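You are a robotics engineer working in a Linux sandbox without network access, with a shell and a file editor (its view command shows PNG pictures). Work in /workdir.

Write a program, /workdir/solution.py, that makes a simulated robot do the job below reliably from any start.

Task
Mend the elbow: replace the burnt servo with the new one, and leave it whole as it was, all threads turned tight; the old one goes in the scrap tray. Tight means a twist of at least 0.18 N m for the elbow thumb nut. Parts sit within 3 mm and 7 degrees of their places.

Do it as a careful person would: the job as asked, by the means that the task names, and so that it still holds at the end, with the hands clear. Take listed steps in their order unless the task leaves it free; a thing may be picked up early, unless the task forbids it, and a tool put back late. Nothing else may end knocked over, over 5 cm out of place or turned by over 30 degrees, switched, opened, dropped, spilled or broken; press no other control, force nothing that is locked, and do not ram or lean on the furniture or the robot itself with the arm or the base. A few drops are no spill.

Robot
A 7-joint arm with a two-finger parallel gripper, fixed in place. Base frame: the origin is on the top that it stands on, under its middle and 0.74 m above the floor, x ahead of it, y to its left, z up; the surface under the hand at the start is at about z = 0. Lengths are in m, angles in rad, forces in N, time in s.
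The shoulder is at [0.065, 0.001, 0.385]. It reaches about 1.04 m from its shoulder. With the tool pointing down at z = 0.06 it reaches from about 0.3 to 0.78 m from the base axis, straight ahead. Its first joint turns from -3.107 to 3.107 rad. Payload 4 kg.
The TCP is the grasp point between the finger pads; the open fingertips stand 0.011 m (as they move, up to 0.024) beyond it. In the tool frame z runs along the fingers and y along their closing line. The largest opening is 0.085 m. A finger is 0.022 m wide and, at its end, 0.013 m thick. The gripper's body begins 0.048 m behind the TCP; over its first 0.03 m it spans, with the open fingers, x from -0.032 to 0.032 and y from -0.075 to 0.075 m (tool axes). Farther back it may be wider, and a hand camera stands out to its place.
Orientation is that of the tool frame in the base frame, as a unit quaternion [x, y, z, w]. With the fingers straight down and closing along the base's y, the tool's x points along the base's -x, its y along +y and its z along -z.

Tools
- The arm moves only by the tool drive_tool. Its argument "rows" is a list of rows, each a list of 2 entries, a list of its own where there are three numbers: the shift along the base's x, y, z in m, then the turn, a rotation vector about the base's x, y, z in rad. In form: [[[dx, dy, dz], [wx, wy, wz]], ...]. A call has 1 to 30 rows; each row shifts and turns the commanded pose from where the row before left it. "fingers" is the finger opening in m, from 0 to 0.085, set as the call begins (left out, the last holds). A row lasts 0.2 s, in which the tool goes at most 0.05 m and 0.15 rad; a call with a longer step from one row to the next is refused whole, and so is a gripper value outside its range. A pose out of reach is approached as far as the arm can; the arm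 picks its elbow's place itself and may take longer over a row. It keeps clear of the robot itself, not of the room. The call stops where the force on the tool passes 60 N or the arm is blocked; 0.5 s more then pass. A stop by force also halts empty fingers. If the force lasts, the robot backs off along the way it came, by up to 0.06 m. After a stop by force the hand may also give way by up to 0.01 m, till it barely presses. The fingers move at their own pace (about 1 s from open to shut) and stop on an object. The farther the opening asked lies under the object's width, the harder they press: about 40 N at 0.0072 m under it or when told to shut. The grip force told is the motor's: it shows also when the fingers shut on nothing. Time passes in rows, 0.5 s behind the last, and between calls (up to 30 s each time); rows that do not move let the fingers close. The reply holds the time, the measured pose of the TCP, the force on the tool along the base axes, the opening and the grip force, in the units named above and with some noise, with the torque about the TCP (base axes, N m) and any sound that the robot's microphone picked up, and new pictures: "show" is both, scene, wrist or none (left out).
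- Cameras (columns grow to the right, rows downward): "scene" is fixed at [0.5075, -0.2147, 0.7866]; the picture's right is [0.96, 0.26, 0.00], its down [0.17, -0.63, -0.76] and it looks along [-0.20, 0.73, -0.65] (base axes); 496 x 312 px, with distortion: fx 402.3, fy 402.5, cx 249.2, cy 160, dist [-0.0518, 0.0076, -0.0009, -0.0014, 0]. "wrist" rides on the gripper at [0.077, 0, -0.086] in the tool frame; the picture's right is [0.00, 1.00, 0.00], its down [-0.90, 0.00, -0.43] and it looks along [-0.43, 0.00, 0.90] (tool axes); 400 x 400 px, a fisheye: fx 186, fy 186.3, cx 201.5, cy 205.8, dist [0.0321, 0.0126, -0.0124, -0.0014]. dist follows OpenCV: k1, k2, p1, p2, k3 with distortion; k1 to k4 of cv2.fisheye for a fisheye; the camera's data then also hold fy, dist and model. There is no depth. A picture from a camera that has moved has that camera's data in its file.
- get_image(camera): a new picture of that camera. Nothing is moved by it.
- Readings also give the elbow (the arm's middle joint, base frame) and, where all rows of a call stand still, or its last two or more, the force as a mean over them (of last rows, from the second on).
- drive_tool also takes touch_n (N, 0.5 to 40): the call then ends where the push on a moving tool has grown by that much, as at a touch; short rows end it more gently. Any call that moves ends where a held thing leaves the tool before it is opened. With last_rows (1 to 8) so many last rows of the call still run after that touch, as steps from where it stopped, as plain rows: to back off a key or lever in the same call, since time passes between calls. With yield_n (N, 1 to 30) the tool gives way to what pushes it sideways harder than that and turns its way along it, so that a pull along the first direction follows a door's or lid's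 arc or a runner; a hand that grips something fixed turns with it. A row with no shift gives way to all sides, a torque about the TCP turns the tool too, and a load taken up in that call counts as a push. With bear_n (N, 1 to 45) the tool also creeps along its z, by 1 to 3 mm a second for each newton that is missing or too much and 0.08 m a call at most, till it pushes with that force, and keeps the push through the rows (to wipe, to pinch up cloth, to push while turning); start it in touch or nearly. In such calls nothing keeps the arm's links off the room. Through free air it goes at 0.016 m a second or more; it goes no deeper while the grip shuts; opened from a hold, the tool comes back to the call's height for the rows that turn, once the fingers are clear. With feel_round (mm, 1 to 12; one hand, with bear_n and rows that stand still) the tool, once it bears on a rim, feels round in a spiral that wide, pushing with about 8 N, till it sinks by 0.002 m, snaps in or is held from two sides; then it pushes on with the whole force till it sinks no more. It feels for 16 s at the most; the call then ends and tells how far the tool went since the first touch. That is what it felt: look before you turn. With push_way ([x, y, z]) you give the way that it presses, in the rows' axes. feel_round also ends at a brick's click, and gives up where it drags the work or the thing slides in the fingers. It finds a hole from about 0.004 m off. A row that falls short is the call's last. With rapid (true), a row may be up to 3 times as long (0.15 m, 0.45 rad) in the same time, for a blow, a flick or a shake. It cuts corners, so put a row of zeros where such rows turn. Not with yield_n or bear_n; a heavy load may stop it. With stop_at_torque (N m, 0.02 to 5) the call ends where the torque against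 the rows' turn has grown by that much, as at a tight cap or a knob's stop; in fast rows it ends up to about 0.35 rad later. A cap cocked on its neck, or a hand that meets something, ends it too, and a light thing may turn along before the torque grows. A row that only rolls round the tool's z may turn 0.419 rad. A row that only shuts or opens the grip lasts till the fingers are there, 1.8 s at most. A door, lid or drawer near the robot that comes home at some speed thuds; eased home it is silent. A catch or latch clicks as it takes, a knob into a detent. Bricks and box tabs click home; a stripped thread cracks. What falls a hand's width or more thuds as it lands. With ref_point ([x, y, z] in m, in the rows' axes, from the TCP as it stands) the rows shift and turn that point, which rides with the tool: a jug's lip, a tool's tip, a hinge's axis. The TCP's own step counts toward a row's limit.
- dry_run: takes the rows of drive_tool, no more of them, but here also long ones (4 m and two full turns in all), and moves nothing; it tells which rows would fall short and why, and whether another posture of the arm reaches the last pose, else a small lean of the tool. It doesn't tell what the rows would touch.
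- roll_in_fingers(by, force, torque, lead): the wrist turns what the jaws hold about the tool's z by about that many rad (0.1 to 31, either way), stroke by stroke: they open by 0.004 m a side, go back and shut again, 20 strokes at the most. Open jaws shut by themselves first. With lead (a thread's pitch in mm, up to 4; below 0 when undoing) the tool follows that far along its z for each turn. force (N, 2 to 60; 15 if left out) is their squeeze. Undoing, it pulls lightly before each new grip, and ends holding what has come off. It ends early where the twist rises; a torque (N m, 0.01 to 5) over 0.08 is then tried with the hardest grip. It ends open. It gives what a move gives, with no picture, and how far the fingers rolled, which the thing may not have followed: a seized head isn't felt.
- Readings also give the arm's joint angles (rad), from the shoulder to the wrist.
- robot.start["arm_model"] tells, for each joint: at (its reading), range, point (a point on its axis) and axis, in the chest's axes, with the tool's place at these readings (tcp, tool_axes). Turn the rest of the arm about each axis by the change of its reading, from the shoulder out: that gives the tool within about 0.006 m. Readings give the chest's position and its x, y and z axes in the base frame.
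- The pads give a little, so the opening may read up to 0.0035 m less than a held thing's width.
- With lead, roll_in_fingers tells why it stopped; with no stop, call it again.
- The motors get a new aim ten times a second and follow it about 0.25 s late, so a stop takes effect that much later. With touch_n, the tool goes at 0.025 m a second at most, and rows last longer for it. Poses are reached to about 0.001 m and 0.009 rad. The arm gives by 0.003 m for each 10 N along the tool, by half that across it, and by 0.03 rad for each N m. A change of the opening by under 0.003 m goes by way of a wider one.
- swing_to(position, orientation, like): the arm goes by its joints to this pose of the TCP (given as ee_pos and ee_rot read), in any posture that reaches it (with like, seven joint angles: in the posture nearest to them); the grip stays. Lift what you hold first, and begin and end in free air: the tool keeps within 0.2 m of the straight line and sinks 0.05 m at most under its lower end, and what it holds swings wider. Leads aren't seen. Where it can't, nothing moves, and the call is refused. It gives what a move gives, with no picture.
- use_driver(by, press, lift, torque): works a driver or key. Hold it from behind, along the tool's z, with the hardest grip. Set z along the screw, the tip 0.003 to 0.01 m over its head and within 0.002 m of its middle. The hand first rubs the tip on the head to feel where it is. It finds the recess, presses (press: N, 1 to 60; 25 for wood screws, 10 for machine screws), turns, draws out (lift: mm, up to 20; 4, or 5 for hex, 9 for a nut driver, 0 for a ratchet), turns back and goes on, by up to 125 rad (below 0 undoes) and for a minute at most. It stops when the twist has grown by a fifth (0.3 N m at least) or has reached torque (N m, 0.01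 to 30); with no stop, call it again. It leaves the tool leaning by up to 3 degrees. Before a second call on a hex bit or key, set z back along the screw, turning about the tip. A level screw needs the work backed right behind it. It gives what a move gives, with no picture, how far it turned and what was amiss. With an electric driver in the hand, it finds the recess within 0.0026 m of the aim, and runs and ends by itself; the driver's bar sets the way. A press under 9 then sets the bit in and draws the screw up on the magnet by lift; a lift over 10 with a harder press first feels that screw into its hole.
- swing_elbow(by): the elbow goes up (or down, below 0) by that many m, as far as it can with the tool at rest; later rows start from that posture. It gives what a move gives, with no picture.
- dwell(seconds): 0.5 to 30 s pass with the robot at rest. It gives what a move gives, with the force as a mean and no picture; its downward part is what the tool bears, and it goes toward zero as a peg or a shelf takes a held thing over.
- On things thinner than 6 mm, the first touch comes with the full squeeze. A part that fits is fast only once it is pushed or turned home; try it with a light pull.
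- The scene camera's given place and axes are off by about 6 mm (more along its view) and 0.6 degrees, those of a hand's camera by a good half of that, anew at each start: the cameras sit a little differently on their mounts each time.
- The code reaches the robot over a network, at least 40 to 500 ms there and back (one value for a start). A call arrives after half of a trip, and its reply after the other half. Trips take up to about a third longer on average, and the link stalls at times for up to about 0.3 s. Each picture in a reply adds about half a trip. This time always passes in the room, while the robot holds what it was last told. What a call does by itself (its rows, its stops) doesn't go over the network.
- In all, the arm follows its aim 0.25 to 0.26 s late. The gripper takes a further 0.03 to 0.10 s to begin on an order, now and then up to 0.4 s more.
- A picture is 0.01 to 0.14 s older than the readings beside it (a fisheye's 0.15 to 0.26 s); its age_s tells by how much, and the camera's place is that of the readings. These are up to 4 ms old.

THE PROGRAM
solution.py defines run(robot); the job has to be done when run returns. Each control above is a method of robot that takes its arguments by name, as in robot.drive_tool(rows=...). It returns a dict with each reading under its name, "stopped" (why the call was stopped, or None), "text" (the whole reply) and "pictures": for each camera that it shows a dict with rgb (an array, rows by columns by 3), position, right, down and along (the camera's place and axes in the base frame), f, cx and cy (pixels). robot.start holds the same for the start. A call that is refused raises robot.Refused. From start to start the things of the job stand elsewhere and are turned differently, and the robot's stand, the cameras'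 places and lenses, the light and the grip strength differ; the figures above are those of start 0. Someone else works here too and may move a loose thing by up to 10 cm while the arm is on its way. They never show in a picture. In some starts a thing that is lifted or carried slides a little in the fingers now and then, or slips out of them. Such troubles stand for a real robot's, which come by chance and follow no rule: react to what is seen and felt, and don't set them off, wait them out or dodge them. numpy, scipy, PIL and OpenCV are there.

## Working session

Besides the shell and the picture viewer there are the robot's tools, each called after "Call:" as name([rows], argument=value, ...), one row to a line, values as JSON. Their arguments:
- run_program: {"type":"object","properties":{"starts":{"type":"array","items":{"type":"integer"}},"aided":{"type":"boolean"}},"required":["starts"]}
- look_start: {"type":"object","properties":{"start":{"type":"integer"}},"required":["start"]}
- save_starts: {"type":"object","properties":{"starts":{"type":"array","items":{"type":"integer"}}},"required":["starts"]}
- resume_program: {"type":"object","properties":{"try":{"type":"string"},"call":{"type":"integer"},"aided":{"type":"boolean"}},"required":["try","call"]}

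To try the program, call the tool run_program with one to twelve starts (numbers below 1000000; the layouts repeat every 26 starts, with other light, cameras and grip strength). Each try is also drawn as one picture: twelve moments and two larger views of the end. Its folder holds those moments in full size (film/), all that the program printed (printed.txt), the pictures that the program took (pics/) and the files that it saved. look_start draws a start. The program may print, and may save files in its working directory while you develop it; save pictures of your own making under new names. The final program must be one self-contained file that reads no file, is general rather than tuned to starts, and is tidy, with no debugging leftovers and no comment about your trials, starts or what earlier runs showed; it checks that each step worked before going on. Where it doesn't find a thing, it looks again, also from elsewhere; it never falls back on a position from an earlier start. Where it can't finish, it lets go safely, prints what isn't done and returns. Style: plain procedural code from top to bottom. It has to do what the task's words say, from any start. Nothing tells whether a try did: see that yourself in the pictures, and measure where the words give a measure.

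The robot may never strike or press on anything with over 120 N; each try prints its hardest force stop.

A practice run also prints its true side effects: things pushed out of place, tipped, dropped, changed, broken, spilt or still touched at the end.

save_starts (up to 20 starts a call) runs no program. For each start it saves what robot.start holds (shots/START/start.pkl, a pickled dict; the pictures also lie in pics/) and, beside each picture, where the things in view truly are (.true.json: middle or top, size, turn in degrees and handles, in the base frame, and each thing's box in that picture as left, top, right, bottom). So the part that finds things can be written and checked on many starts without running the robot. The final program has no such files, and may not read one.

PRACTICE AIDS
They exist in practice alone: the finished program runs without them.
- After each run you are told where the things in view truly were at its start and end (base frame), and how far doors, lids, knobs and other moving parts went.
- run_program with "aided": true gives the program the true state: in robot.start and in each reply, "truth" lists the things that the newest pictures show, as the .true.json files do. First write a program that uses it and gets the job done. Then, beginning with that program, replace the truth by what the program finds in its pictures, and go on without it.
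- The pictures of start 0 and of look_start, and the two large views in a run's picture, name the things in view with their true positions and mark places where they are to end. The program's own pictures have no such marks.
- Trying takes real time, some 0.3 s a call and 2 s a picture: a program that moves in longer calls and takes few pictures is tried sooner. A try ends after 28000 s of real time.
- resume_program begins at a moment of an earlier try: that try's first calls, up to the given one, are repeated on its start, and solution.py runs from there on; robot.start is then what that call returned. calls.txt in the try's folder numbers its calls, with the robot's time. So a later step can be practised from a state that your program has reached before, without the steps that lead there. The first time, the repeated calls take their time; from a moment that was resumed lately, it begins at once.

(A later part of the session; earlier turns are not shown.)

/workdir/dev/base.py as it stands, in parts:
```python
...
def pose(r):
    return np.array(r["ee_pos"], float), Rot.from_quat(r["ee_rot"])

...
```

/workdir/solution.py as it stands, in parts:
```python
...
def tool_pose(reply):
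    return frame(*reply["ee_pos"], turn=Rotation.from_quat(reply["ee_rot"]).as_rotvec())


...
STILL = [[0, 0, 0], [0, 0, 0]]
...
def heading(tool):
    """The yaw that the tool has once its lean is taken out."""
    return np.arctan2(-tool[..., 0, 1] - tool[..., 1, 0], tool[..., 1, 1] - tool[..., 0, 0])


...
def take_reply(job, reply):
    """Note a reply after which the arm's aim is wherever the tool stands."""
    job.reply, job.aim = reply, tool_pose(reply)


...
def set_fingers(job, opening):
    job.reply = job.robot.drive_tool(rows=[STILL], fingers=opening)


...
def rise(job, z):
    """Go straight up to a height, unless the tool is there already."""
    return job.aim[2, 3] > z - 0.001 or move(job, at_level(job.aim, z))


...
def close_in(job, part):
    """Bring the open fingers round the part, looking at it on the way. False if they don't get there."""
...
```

View /workdir/pics/ends.png

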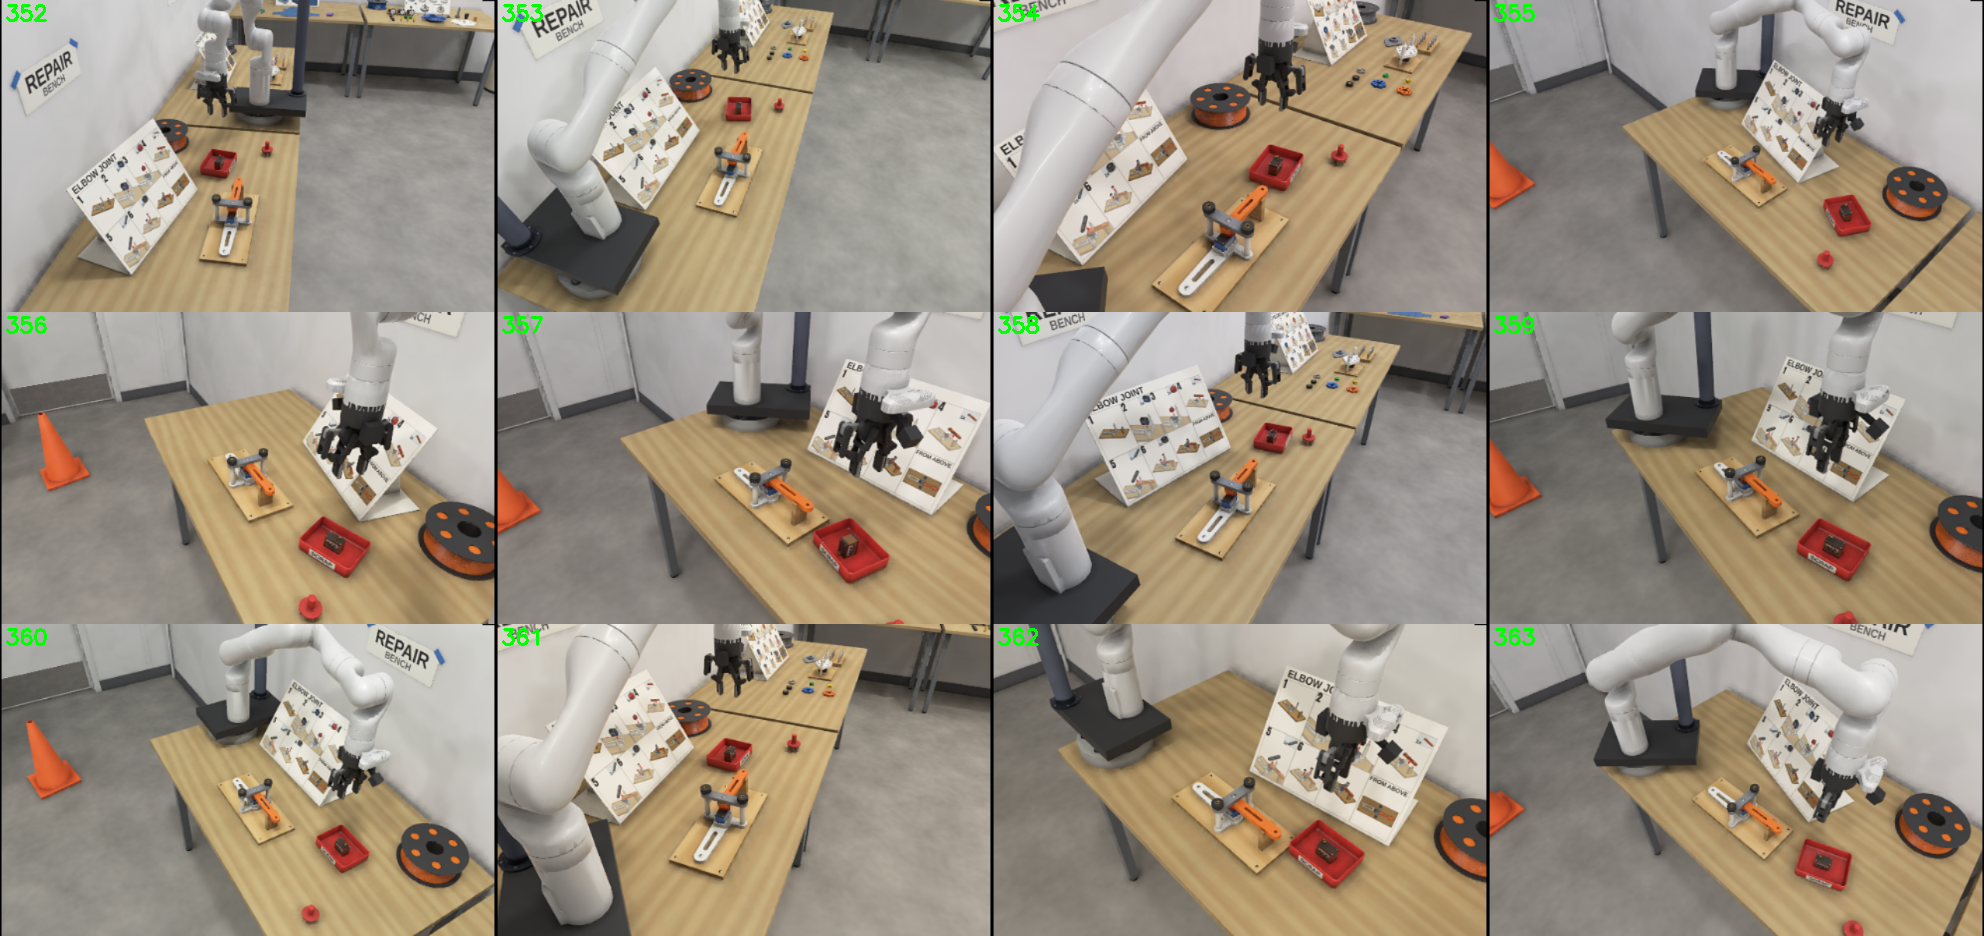

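View /workdir/pics/s_357.png

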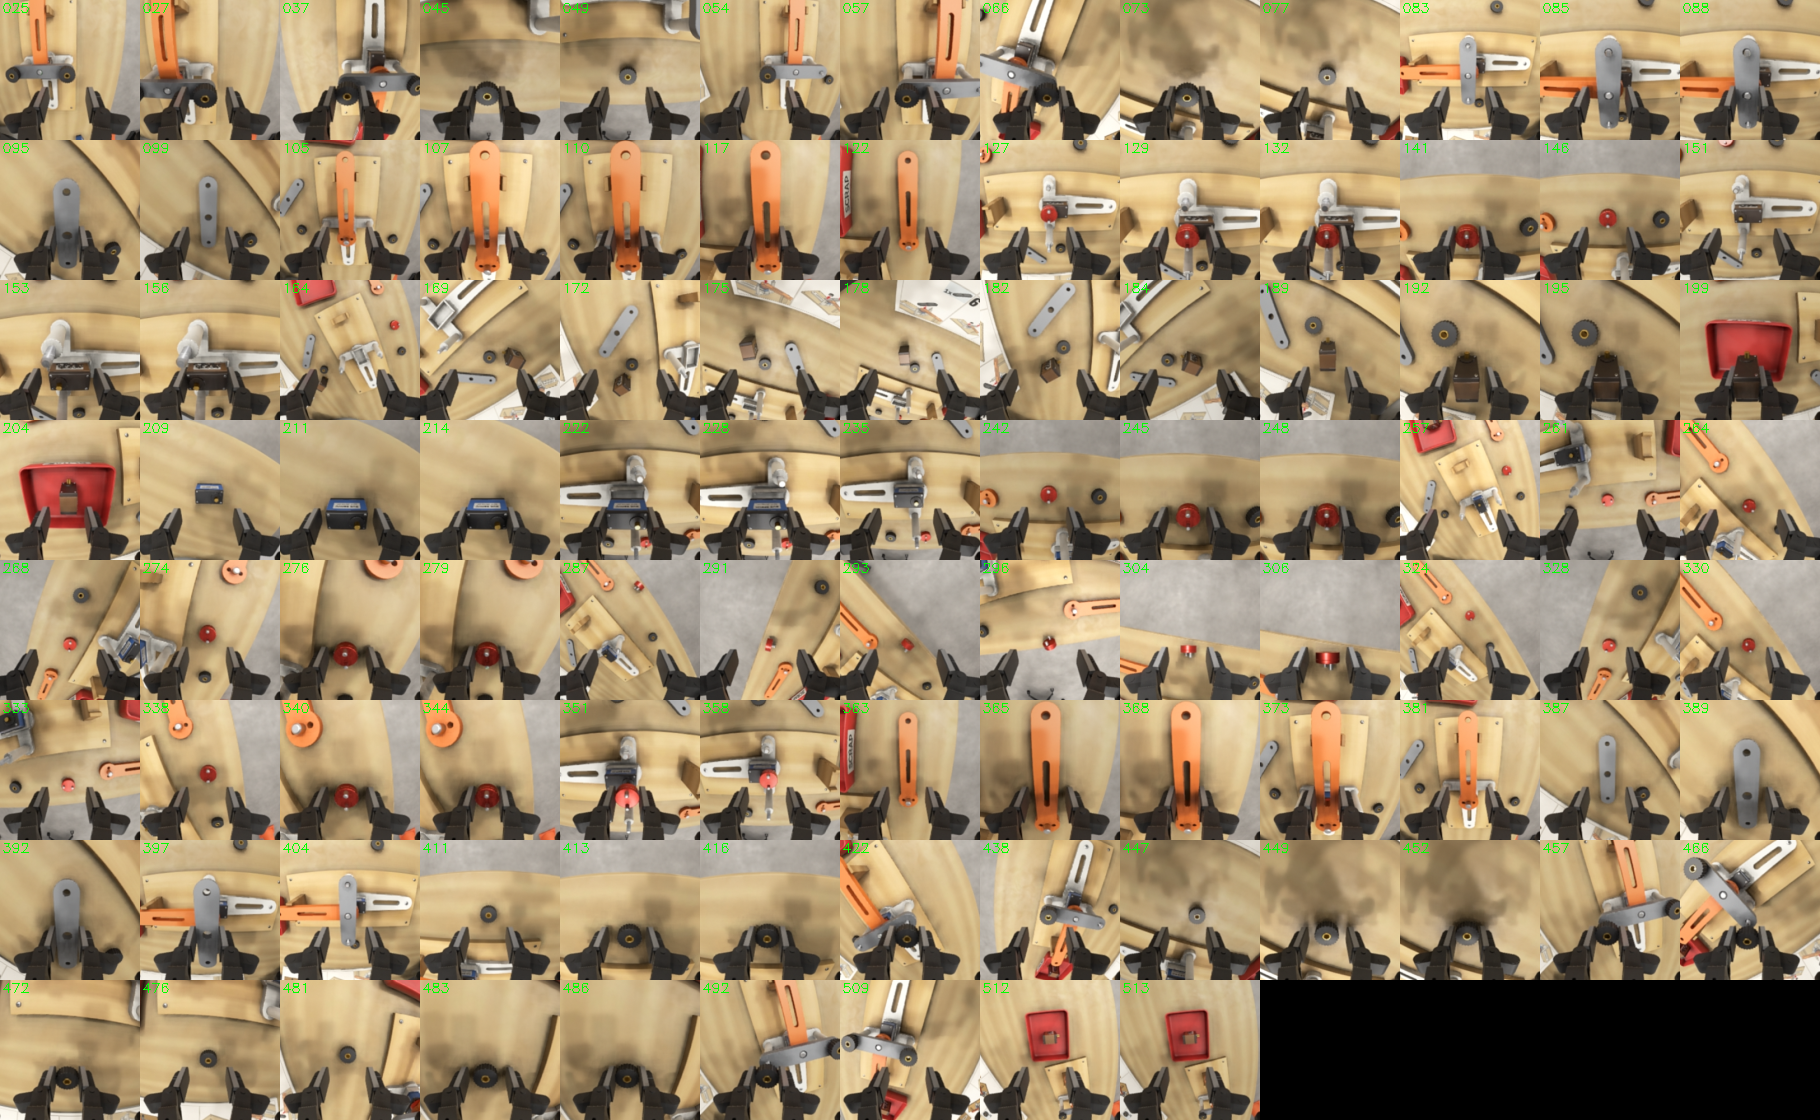

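View /workdir/pics/s_362.png

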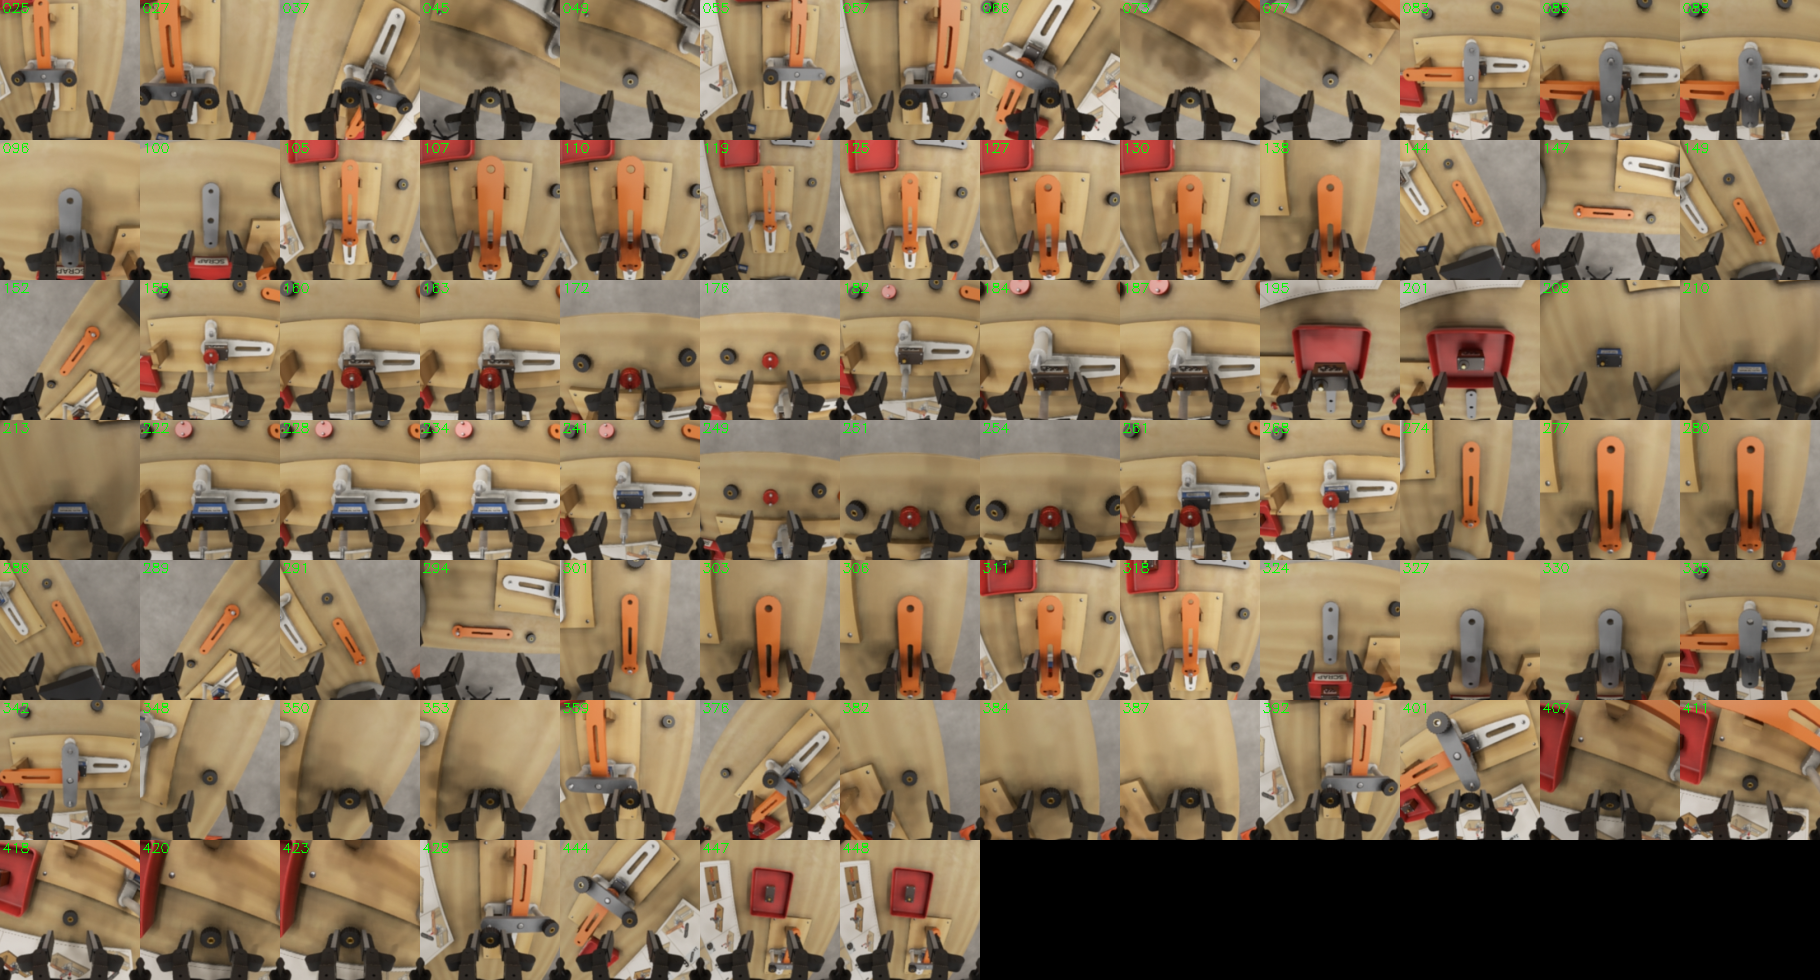

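View /workdir/pics/s_359.png

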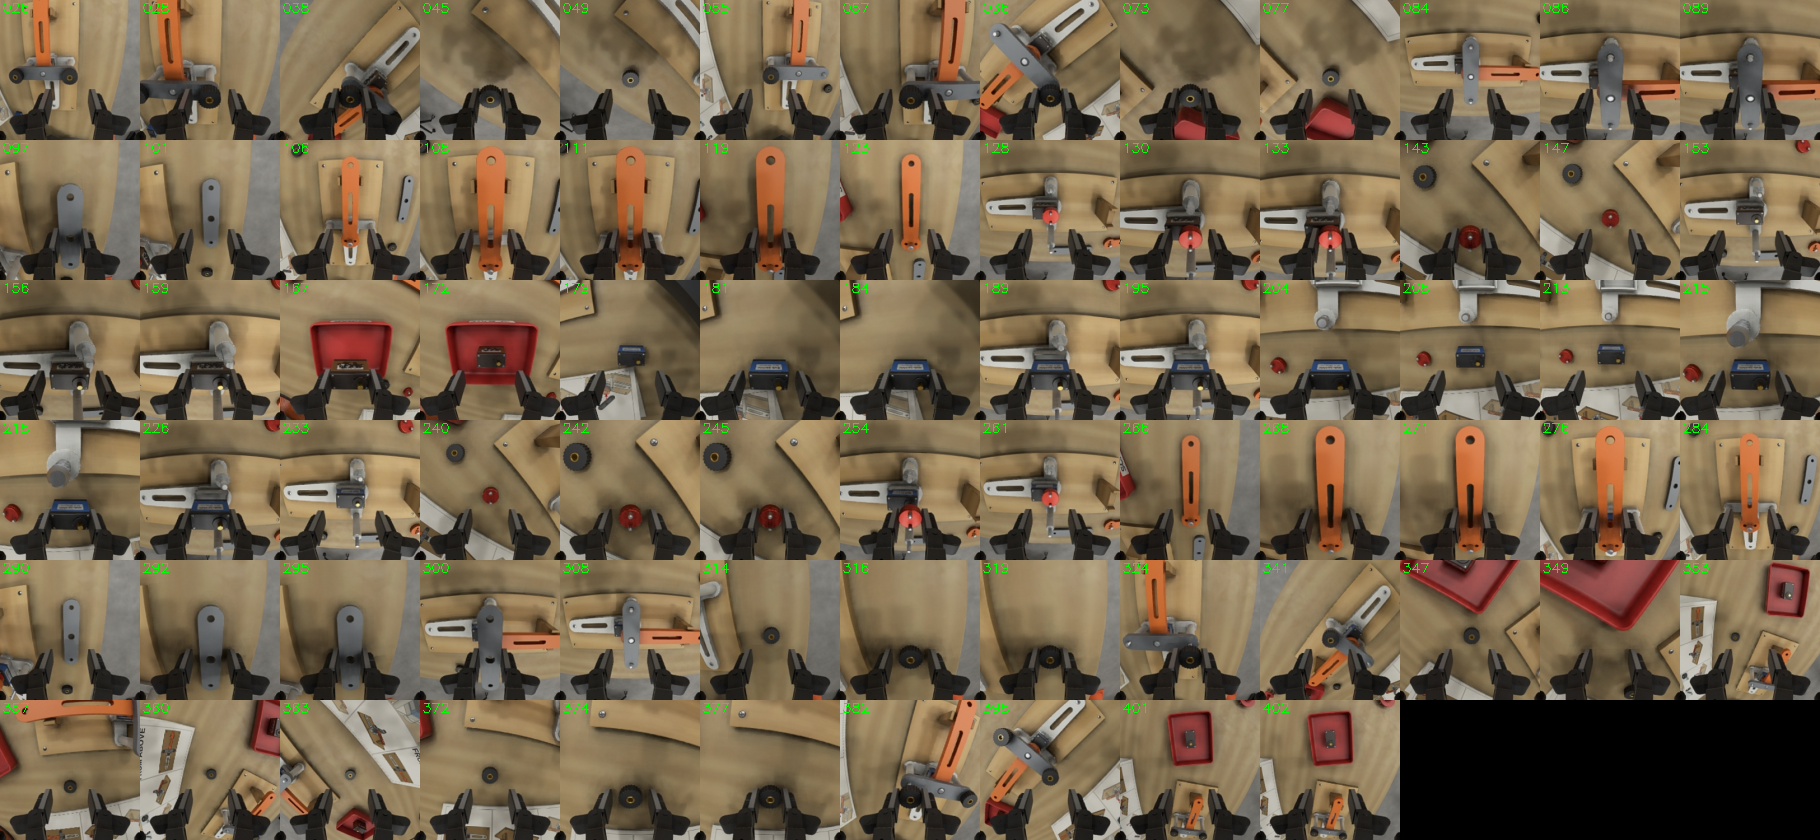

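View /workdir/pics/s_360.png

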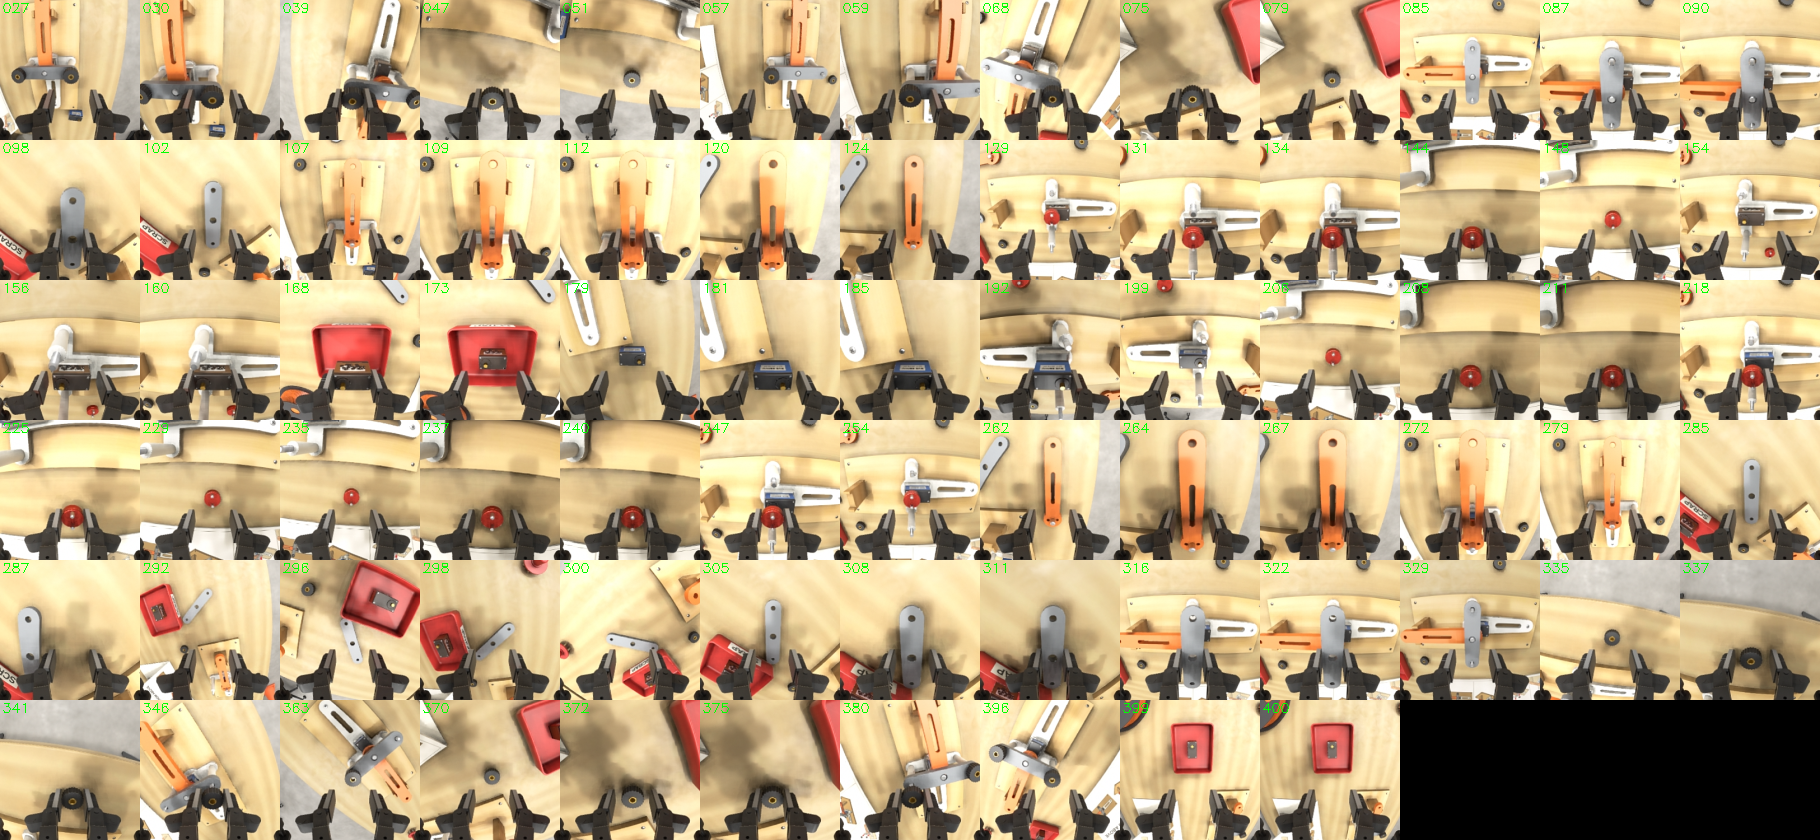

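View /workdir/pics/s_356.png

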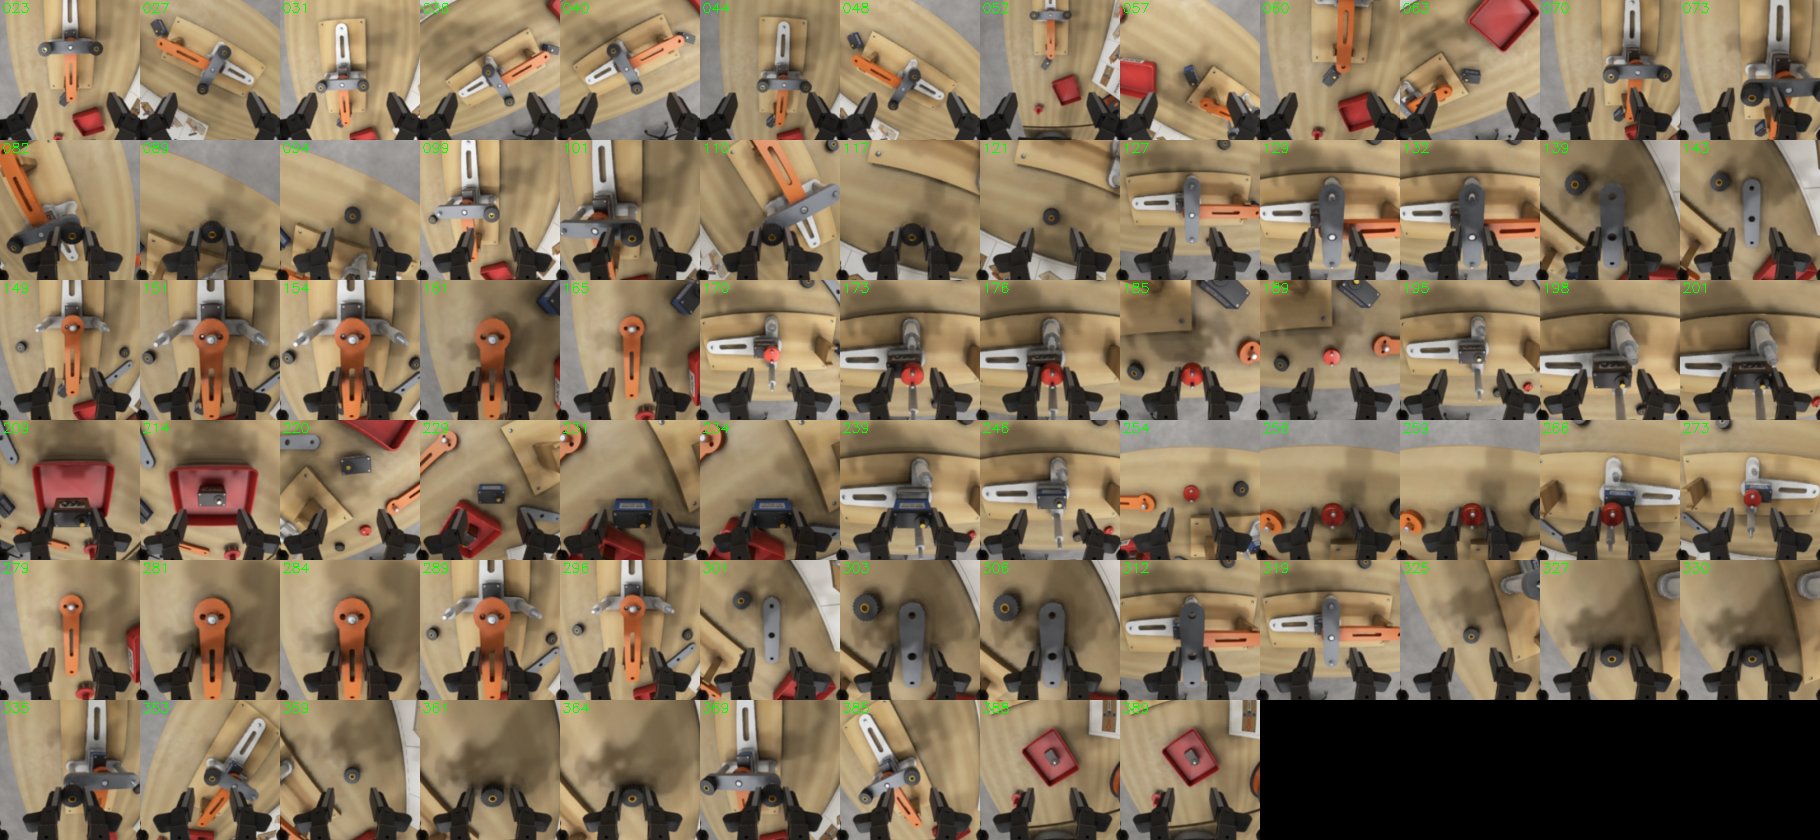

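View /workdir/pics/s_353.png

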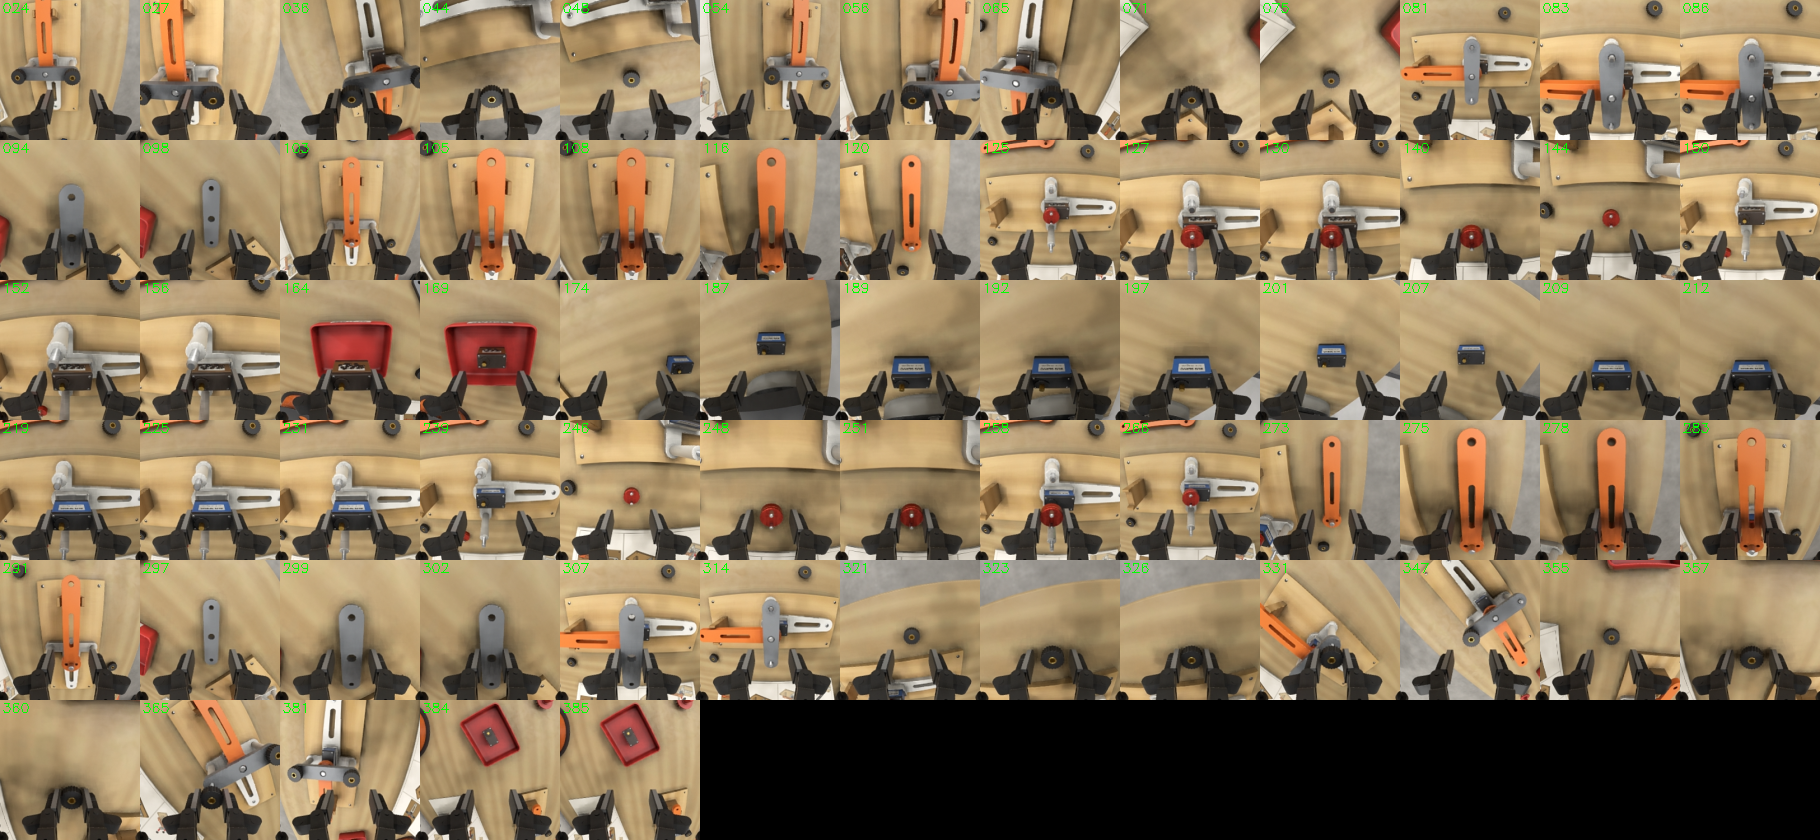

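View /workdir/pics/s_363.png

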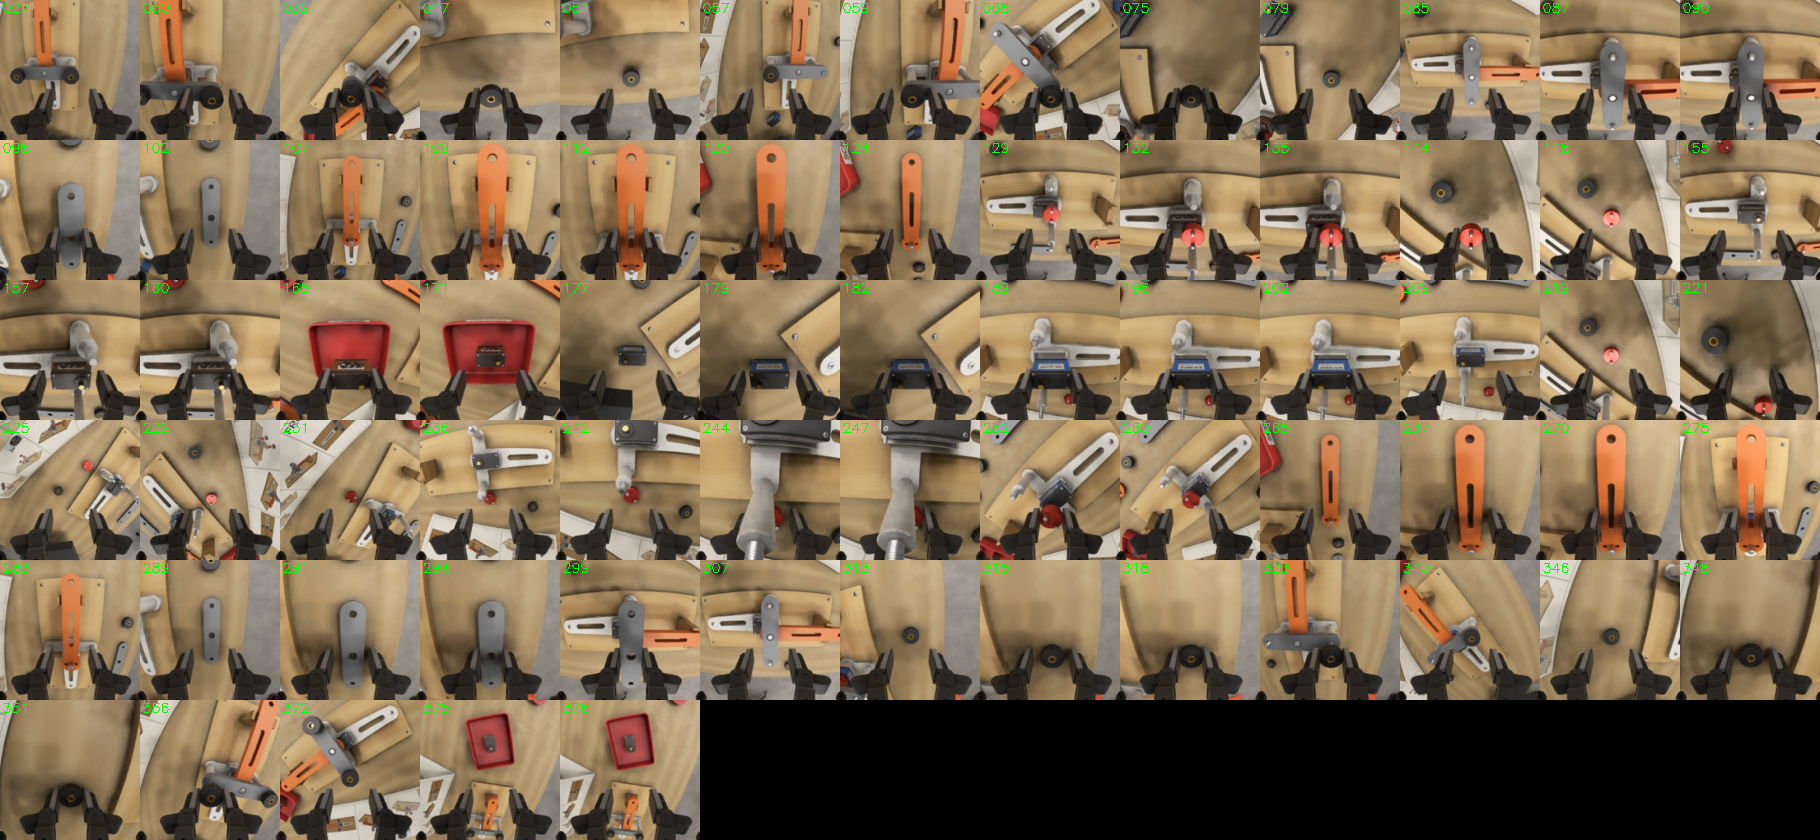

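View /workdir/pics/s_361.png

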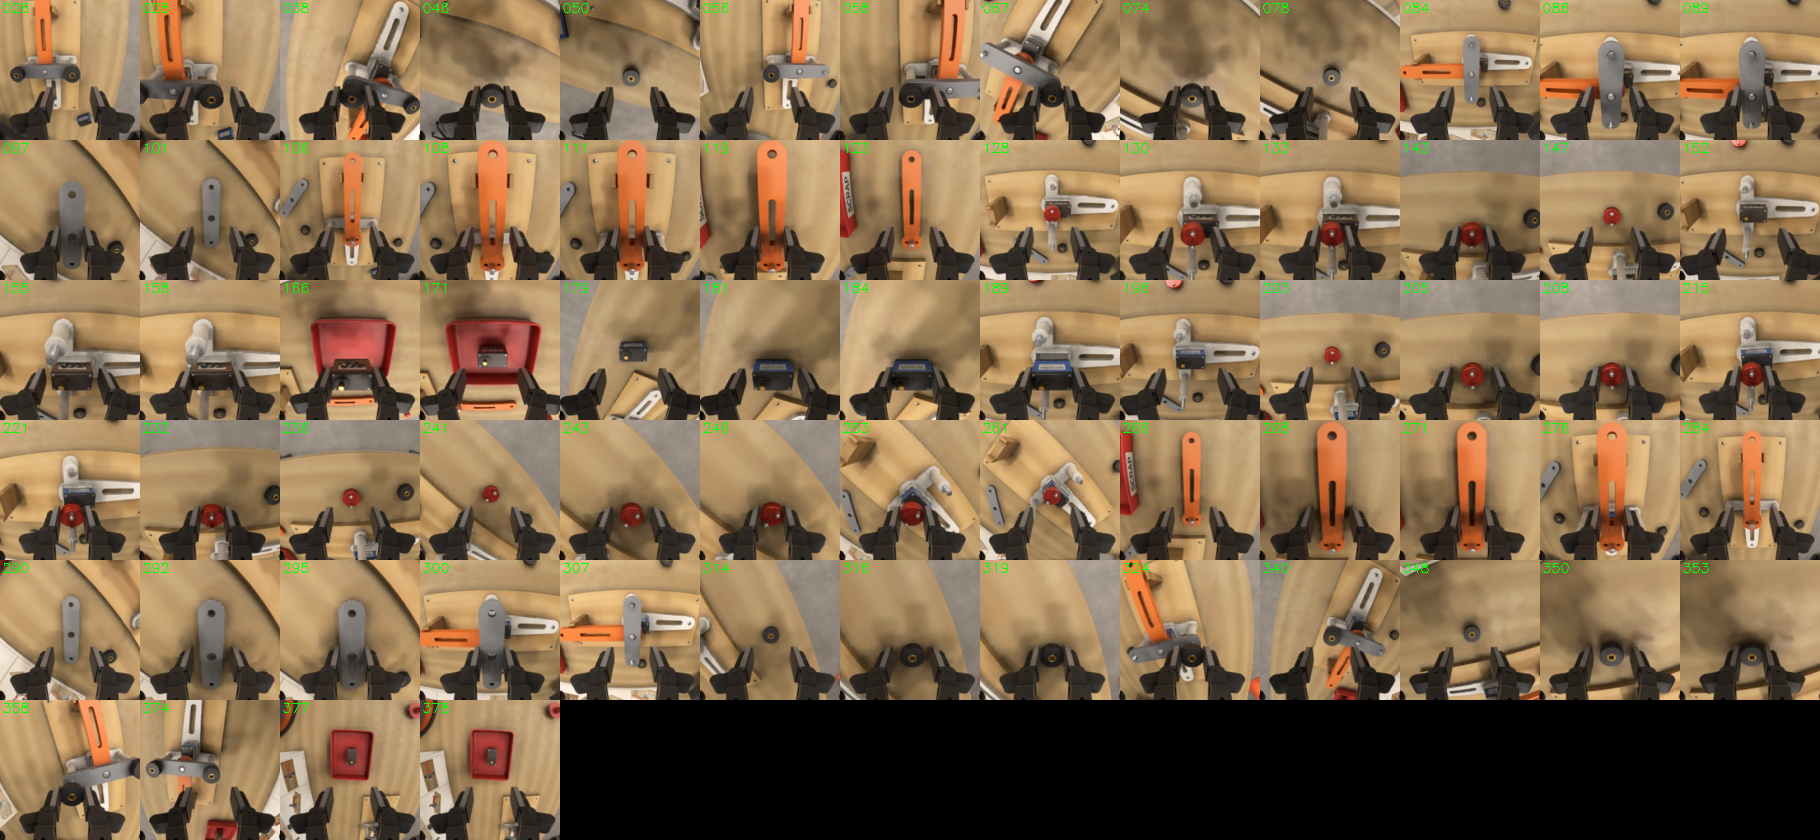

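View /workdir/pics/s_352.png

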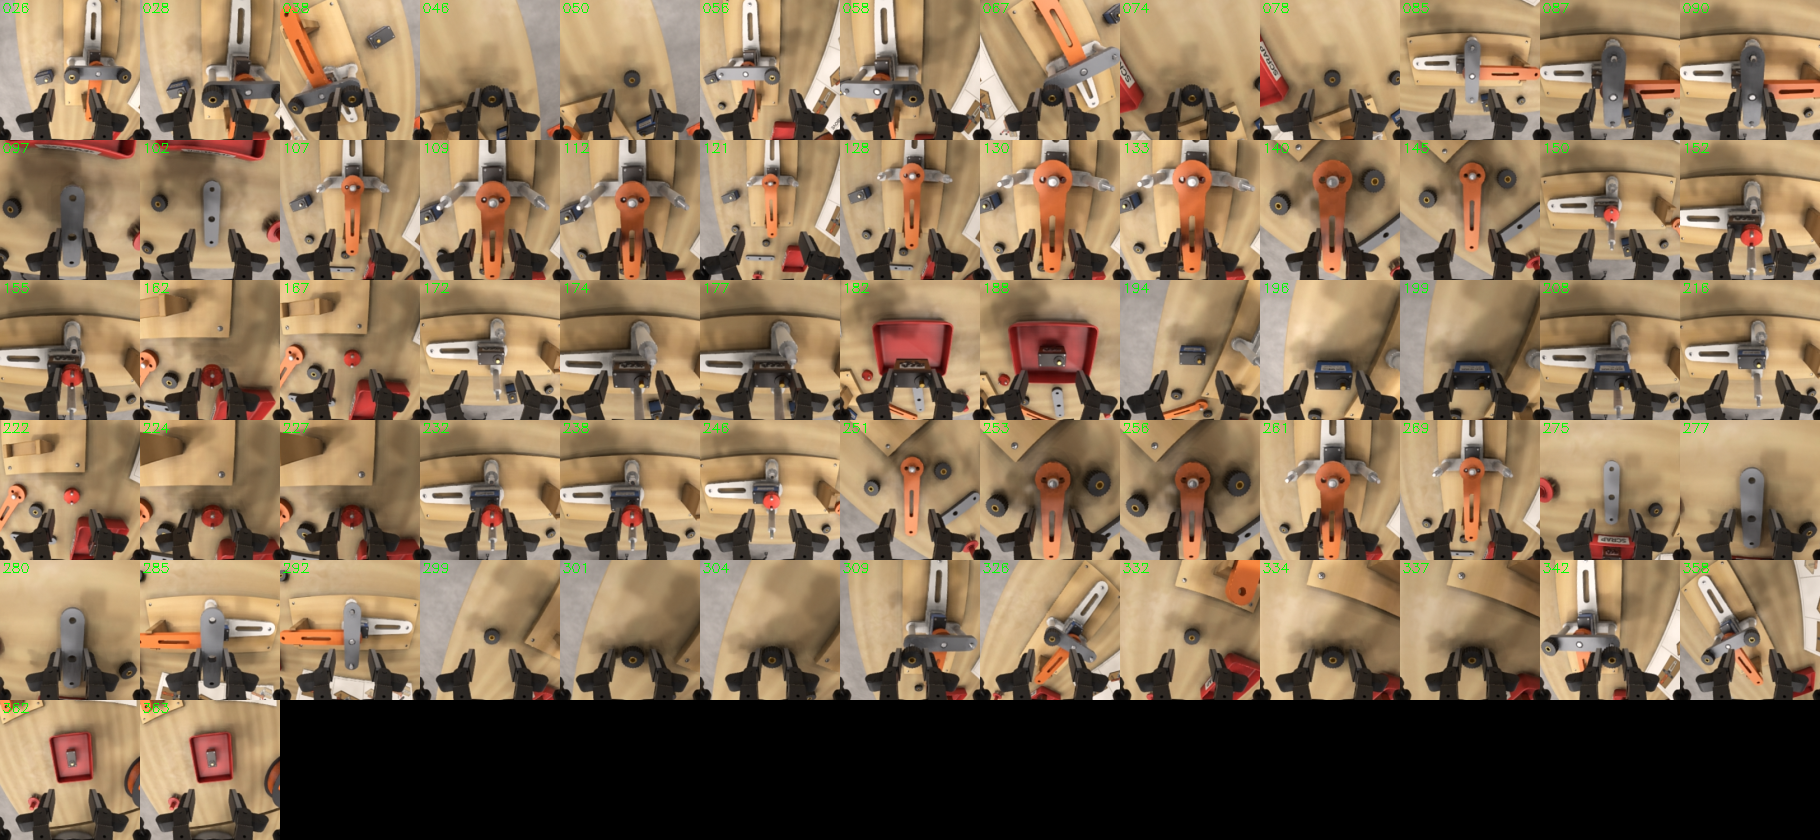

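```bash
cd /workdir; cp /tmp/final_060.py dev/final_tested.py; cat >> solution.py <<'E'


_mend = mend


def mend(job):
    _mend(job)
    robot = job.robot
    if "truth" not in robot.start:
        return
    for nut in job.parts[:2]:
        if not close_in(job, nut):
            continue
        set_fingers(job, 0)

        def read():
            r = robot.drive_tool(rows=[STILL] * 3, show="wrist"); take_reply(job, r)
            near = [t for t in r["truth"] if "nut" in t["name"] and np.linalg.norm(np.array(t["centre"][:2]) - nut.pose[:2, 3]) < 0.01]
            return r["wrist_torque"][2], near[0]["yaw"] if near else None, round(float(np.degrees(heading(tool_pose(r)))), 1)
        out = [read()]
        for _ in range(14):
            robot.drive_tool(rows=[[[0, 0, 0], [0, 0, -0.008]]])
            out.append(read())
            if abs(out[-1][0]) > 0.28:
                break
        print(nut.name, "(torque, nut yaw, hand yaw)", out)
        set_fingers(job, 0.045); rise(job, 0.2)
E
python3 -c "import ast;ast.parse(open('solution.py').read())"
```

```text
(no output)
```

Call:
run_program(starts=[358,354], aided=true)

```text
start 358: the program ran to its end; ended at 1434 s after 402 calls; force stops 0; side effects: none; picture: runs/062_start358/film.png
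truly, at the start (base frame, m): new servo middle [0.231, -0.217, 0.022], turned 99.0 degrees; servo horn middle [0.47, -0.146, 0.069], turned 0.0 degrees; forearm link middle [0.535, -0.146, 0.083], turned 0.0 degrees; bearing bridge middle [0.47, -0.146, 0.089], turned 0.0 degrees; elbow thumb nut middle [0.47, -0.196, 0.102], turned 0.0 degrees; elbow thumb nut middle [0.47, -0.096, 0.102], turned 0.0 degrees; burnt servo middle [0.459, -0.146, 0.044], turned 0.0 degrees; scrap top [0.855, -0.102, 0.004], turned 8.0 degrees
truly, at the end (base frame, m): new servo middle [0.459, -0.146, 0.044], turned 0.0 degrees; servo horn middle [0.47, -0.146, 0.069], turned 0.0 degrees; forearm link middle [0.535, -0.146, 0.083], turned 0.0 degrees; bearing bridge middle [0.47, -0.146, 0.089], turned 0.0 degrees; elbow thumb nut middle [0.47, -0.196, 0.102], turned 107.0 degrees; elbow thumb nut middle [0.47, -0.096, 0.102], turned 131.0 degrees; burnt servo middle [0.848, -0.098, 0.026], turned 8.0 degrees; scrap top [0.855, -0.102, 0.004], turned 8.0 degrees; elbow leaflet middle [0.563, 0.157, 0.133], turned -15.0 degrees
front nut (torque, nut yaw, hand yaw) [(-0.06, 107.0, 135.2), (-0.05, 107.0, 134.8), (0.04, 107.0, 134.4), (0.08, 107.0, 133.9), (-0.07, 107.0, 133.3), (0.04, 107.0, 132.9), (-0.13, 107.0, 132.5), (-0.07, 107.0, 132.1), (-0.04, 107.0, 131.7), (-0.02, 107.0, 131.1), (-0.22, 107.0, 130.6), (-0.13, 107.0, 130.1), (-0.27, 107.0, 129.6), (0.15, 107.0, 129.1), (0.09, 107.0, 128.6)]
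back nut (torque, nut yaw, hand yaw) [(0.12, 131.0, 135.6), (-0.1, 131.0, 135.3), (0.09, 131.0, 135.0), (0.33, 131.0, 134.3)]
Done: the new servo is in, both nuts are tight, and the burnt servo is in the tray.

start 354: the program ran to its end; ended at 1371 s after 356 calls; force stops 0; side effects: none; picture: runs/062_start354/film.png
truly, at the start (base frame, m): new servo middle [0.244, 0.388, 0.022], turned -54.0 degrees; servo horn middle [0.365, 0.3, 0.069], turned 45.0 degrees; forearm link middle [0.411, 0.346, 0.083], turned 45.0 degrees; bearing bridge middle [0.365, 0.3, 0.089], turned 45.0 degrees; elbow thumb nut middle [0.4, 0.264, 0.102], turned 45.0 degrees; elbow thumb nut middle [0.33, 0.335, 0.102], turned 45.0 degrees; burnt servo middle [0.357, 0.292, 0.044], turned 45.0 degrees; scrap top [0.538, 0.549, 0.004], turned 53.0 degrees; elbow leaflet middle [0.096, 0.533, 0.133], turned 53.0 degrees; scrap tray middle [0.538, 0.549, 0.018], turned 53.0 degrees
truly, at the end (base frame, m): new servo middle [0.358, 0.292, 0.044], turned 45.0 degrees; servo horn middle [0.365, 0.3, 0.069], turned 45.0 degrees; forearm link middle [0.411, 0.346, 0.083], turned 44.0 degrees; bearing bridge middle [0.364, 0.3, 0.089], turned 45.0 degrees; elbow thumb nut middle [0.4, 0.264, 0.102], turned -21.0 degrees; elbow thumb nut middle [0.33, 0.335, 0.102], turned -35.0 degrees; burnt servo middle [0.536, 0.551, 0.026], turned 52.0 degrees; scrap top [0.538, 0.549, 0.004], turned 53.0 degrees; elbow leaflet middle [0.096, 0.533, 0.133], turned 53.0 degrees; scrap tray middle [0.538, 0.549, 0.018], turned 53.0 degrees
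front nut (torque, nut yaw, hand yaw) [(0.25, -24.0, 179.7), (-0.16, -23.0, 179.1), (0.2, -23.0, 178.5), (0.2, -22.0, 178.5), (0.03, -22.0, 177.6), (-0.29, -22.0, 177.0)]
back nut (torque, nut yaw, hand yaw) [(-0.15, -34.0, -89.8), (0.35, -35.0, -90.2)]
Done: the new servo is in, both nuts are tight, and the burnt servo is in the tray.
```

```bash
cd /workdir; cp dev/final_tested.py solution.py; cmp solution.py runs/061_start363/solution.py && echo "restored: solution.py is the tested version"
```

```text
restored: solution.py is the tested version
```

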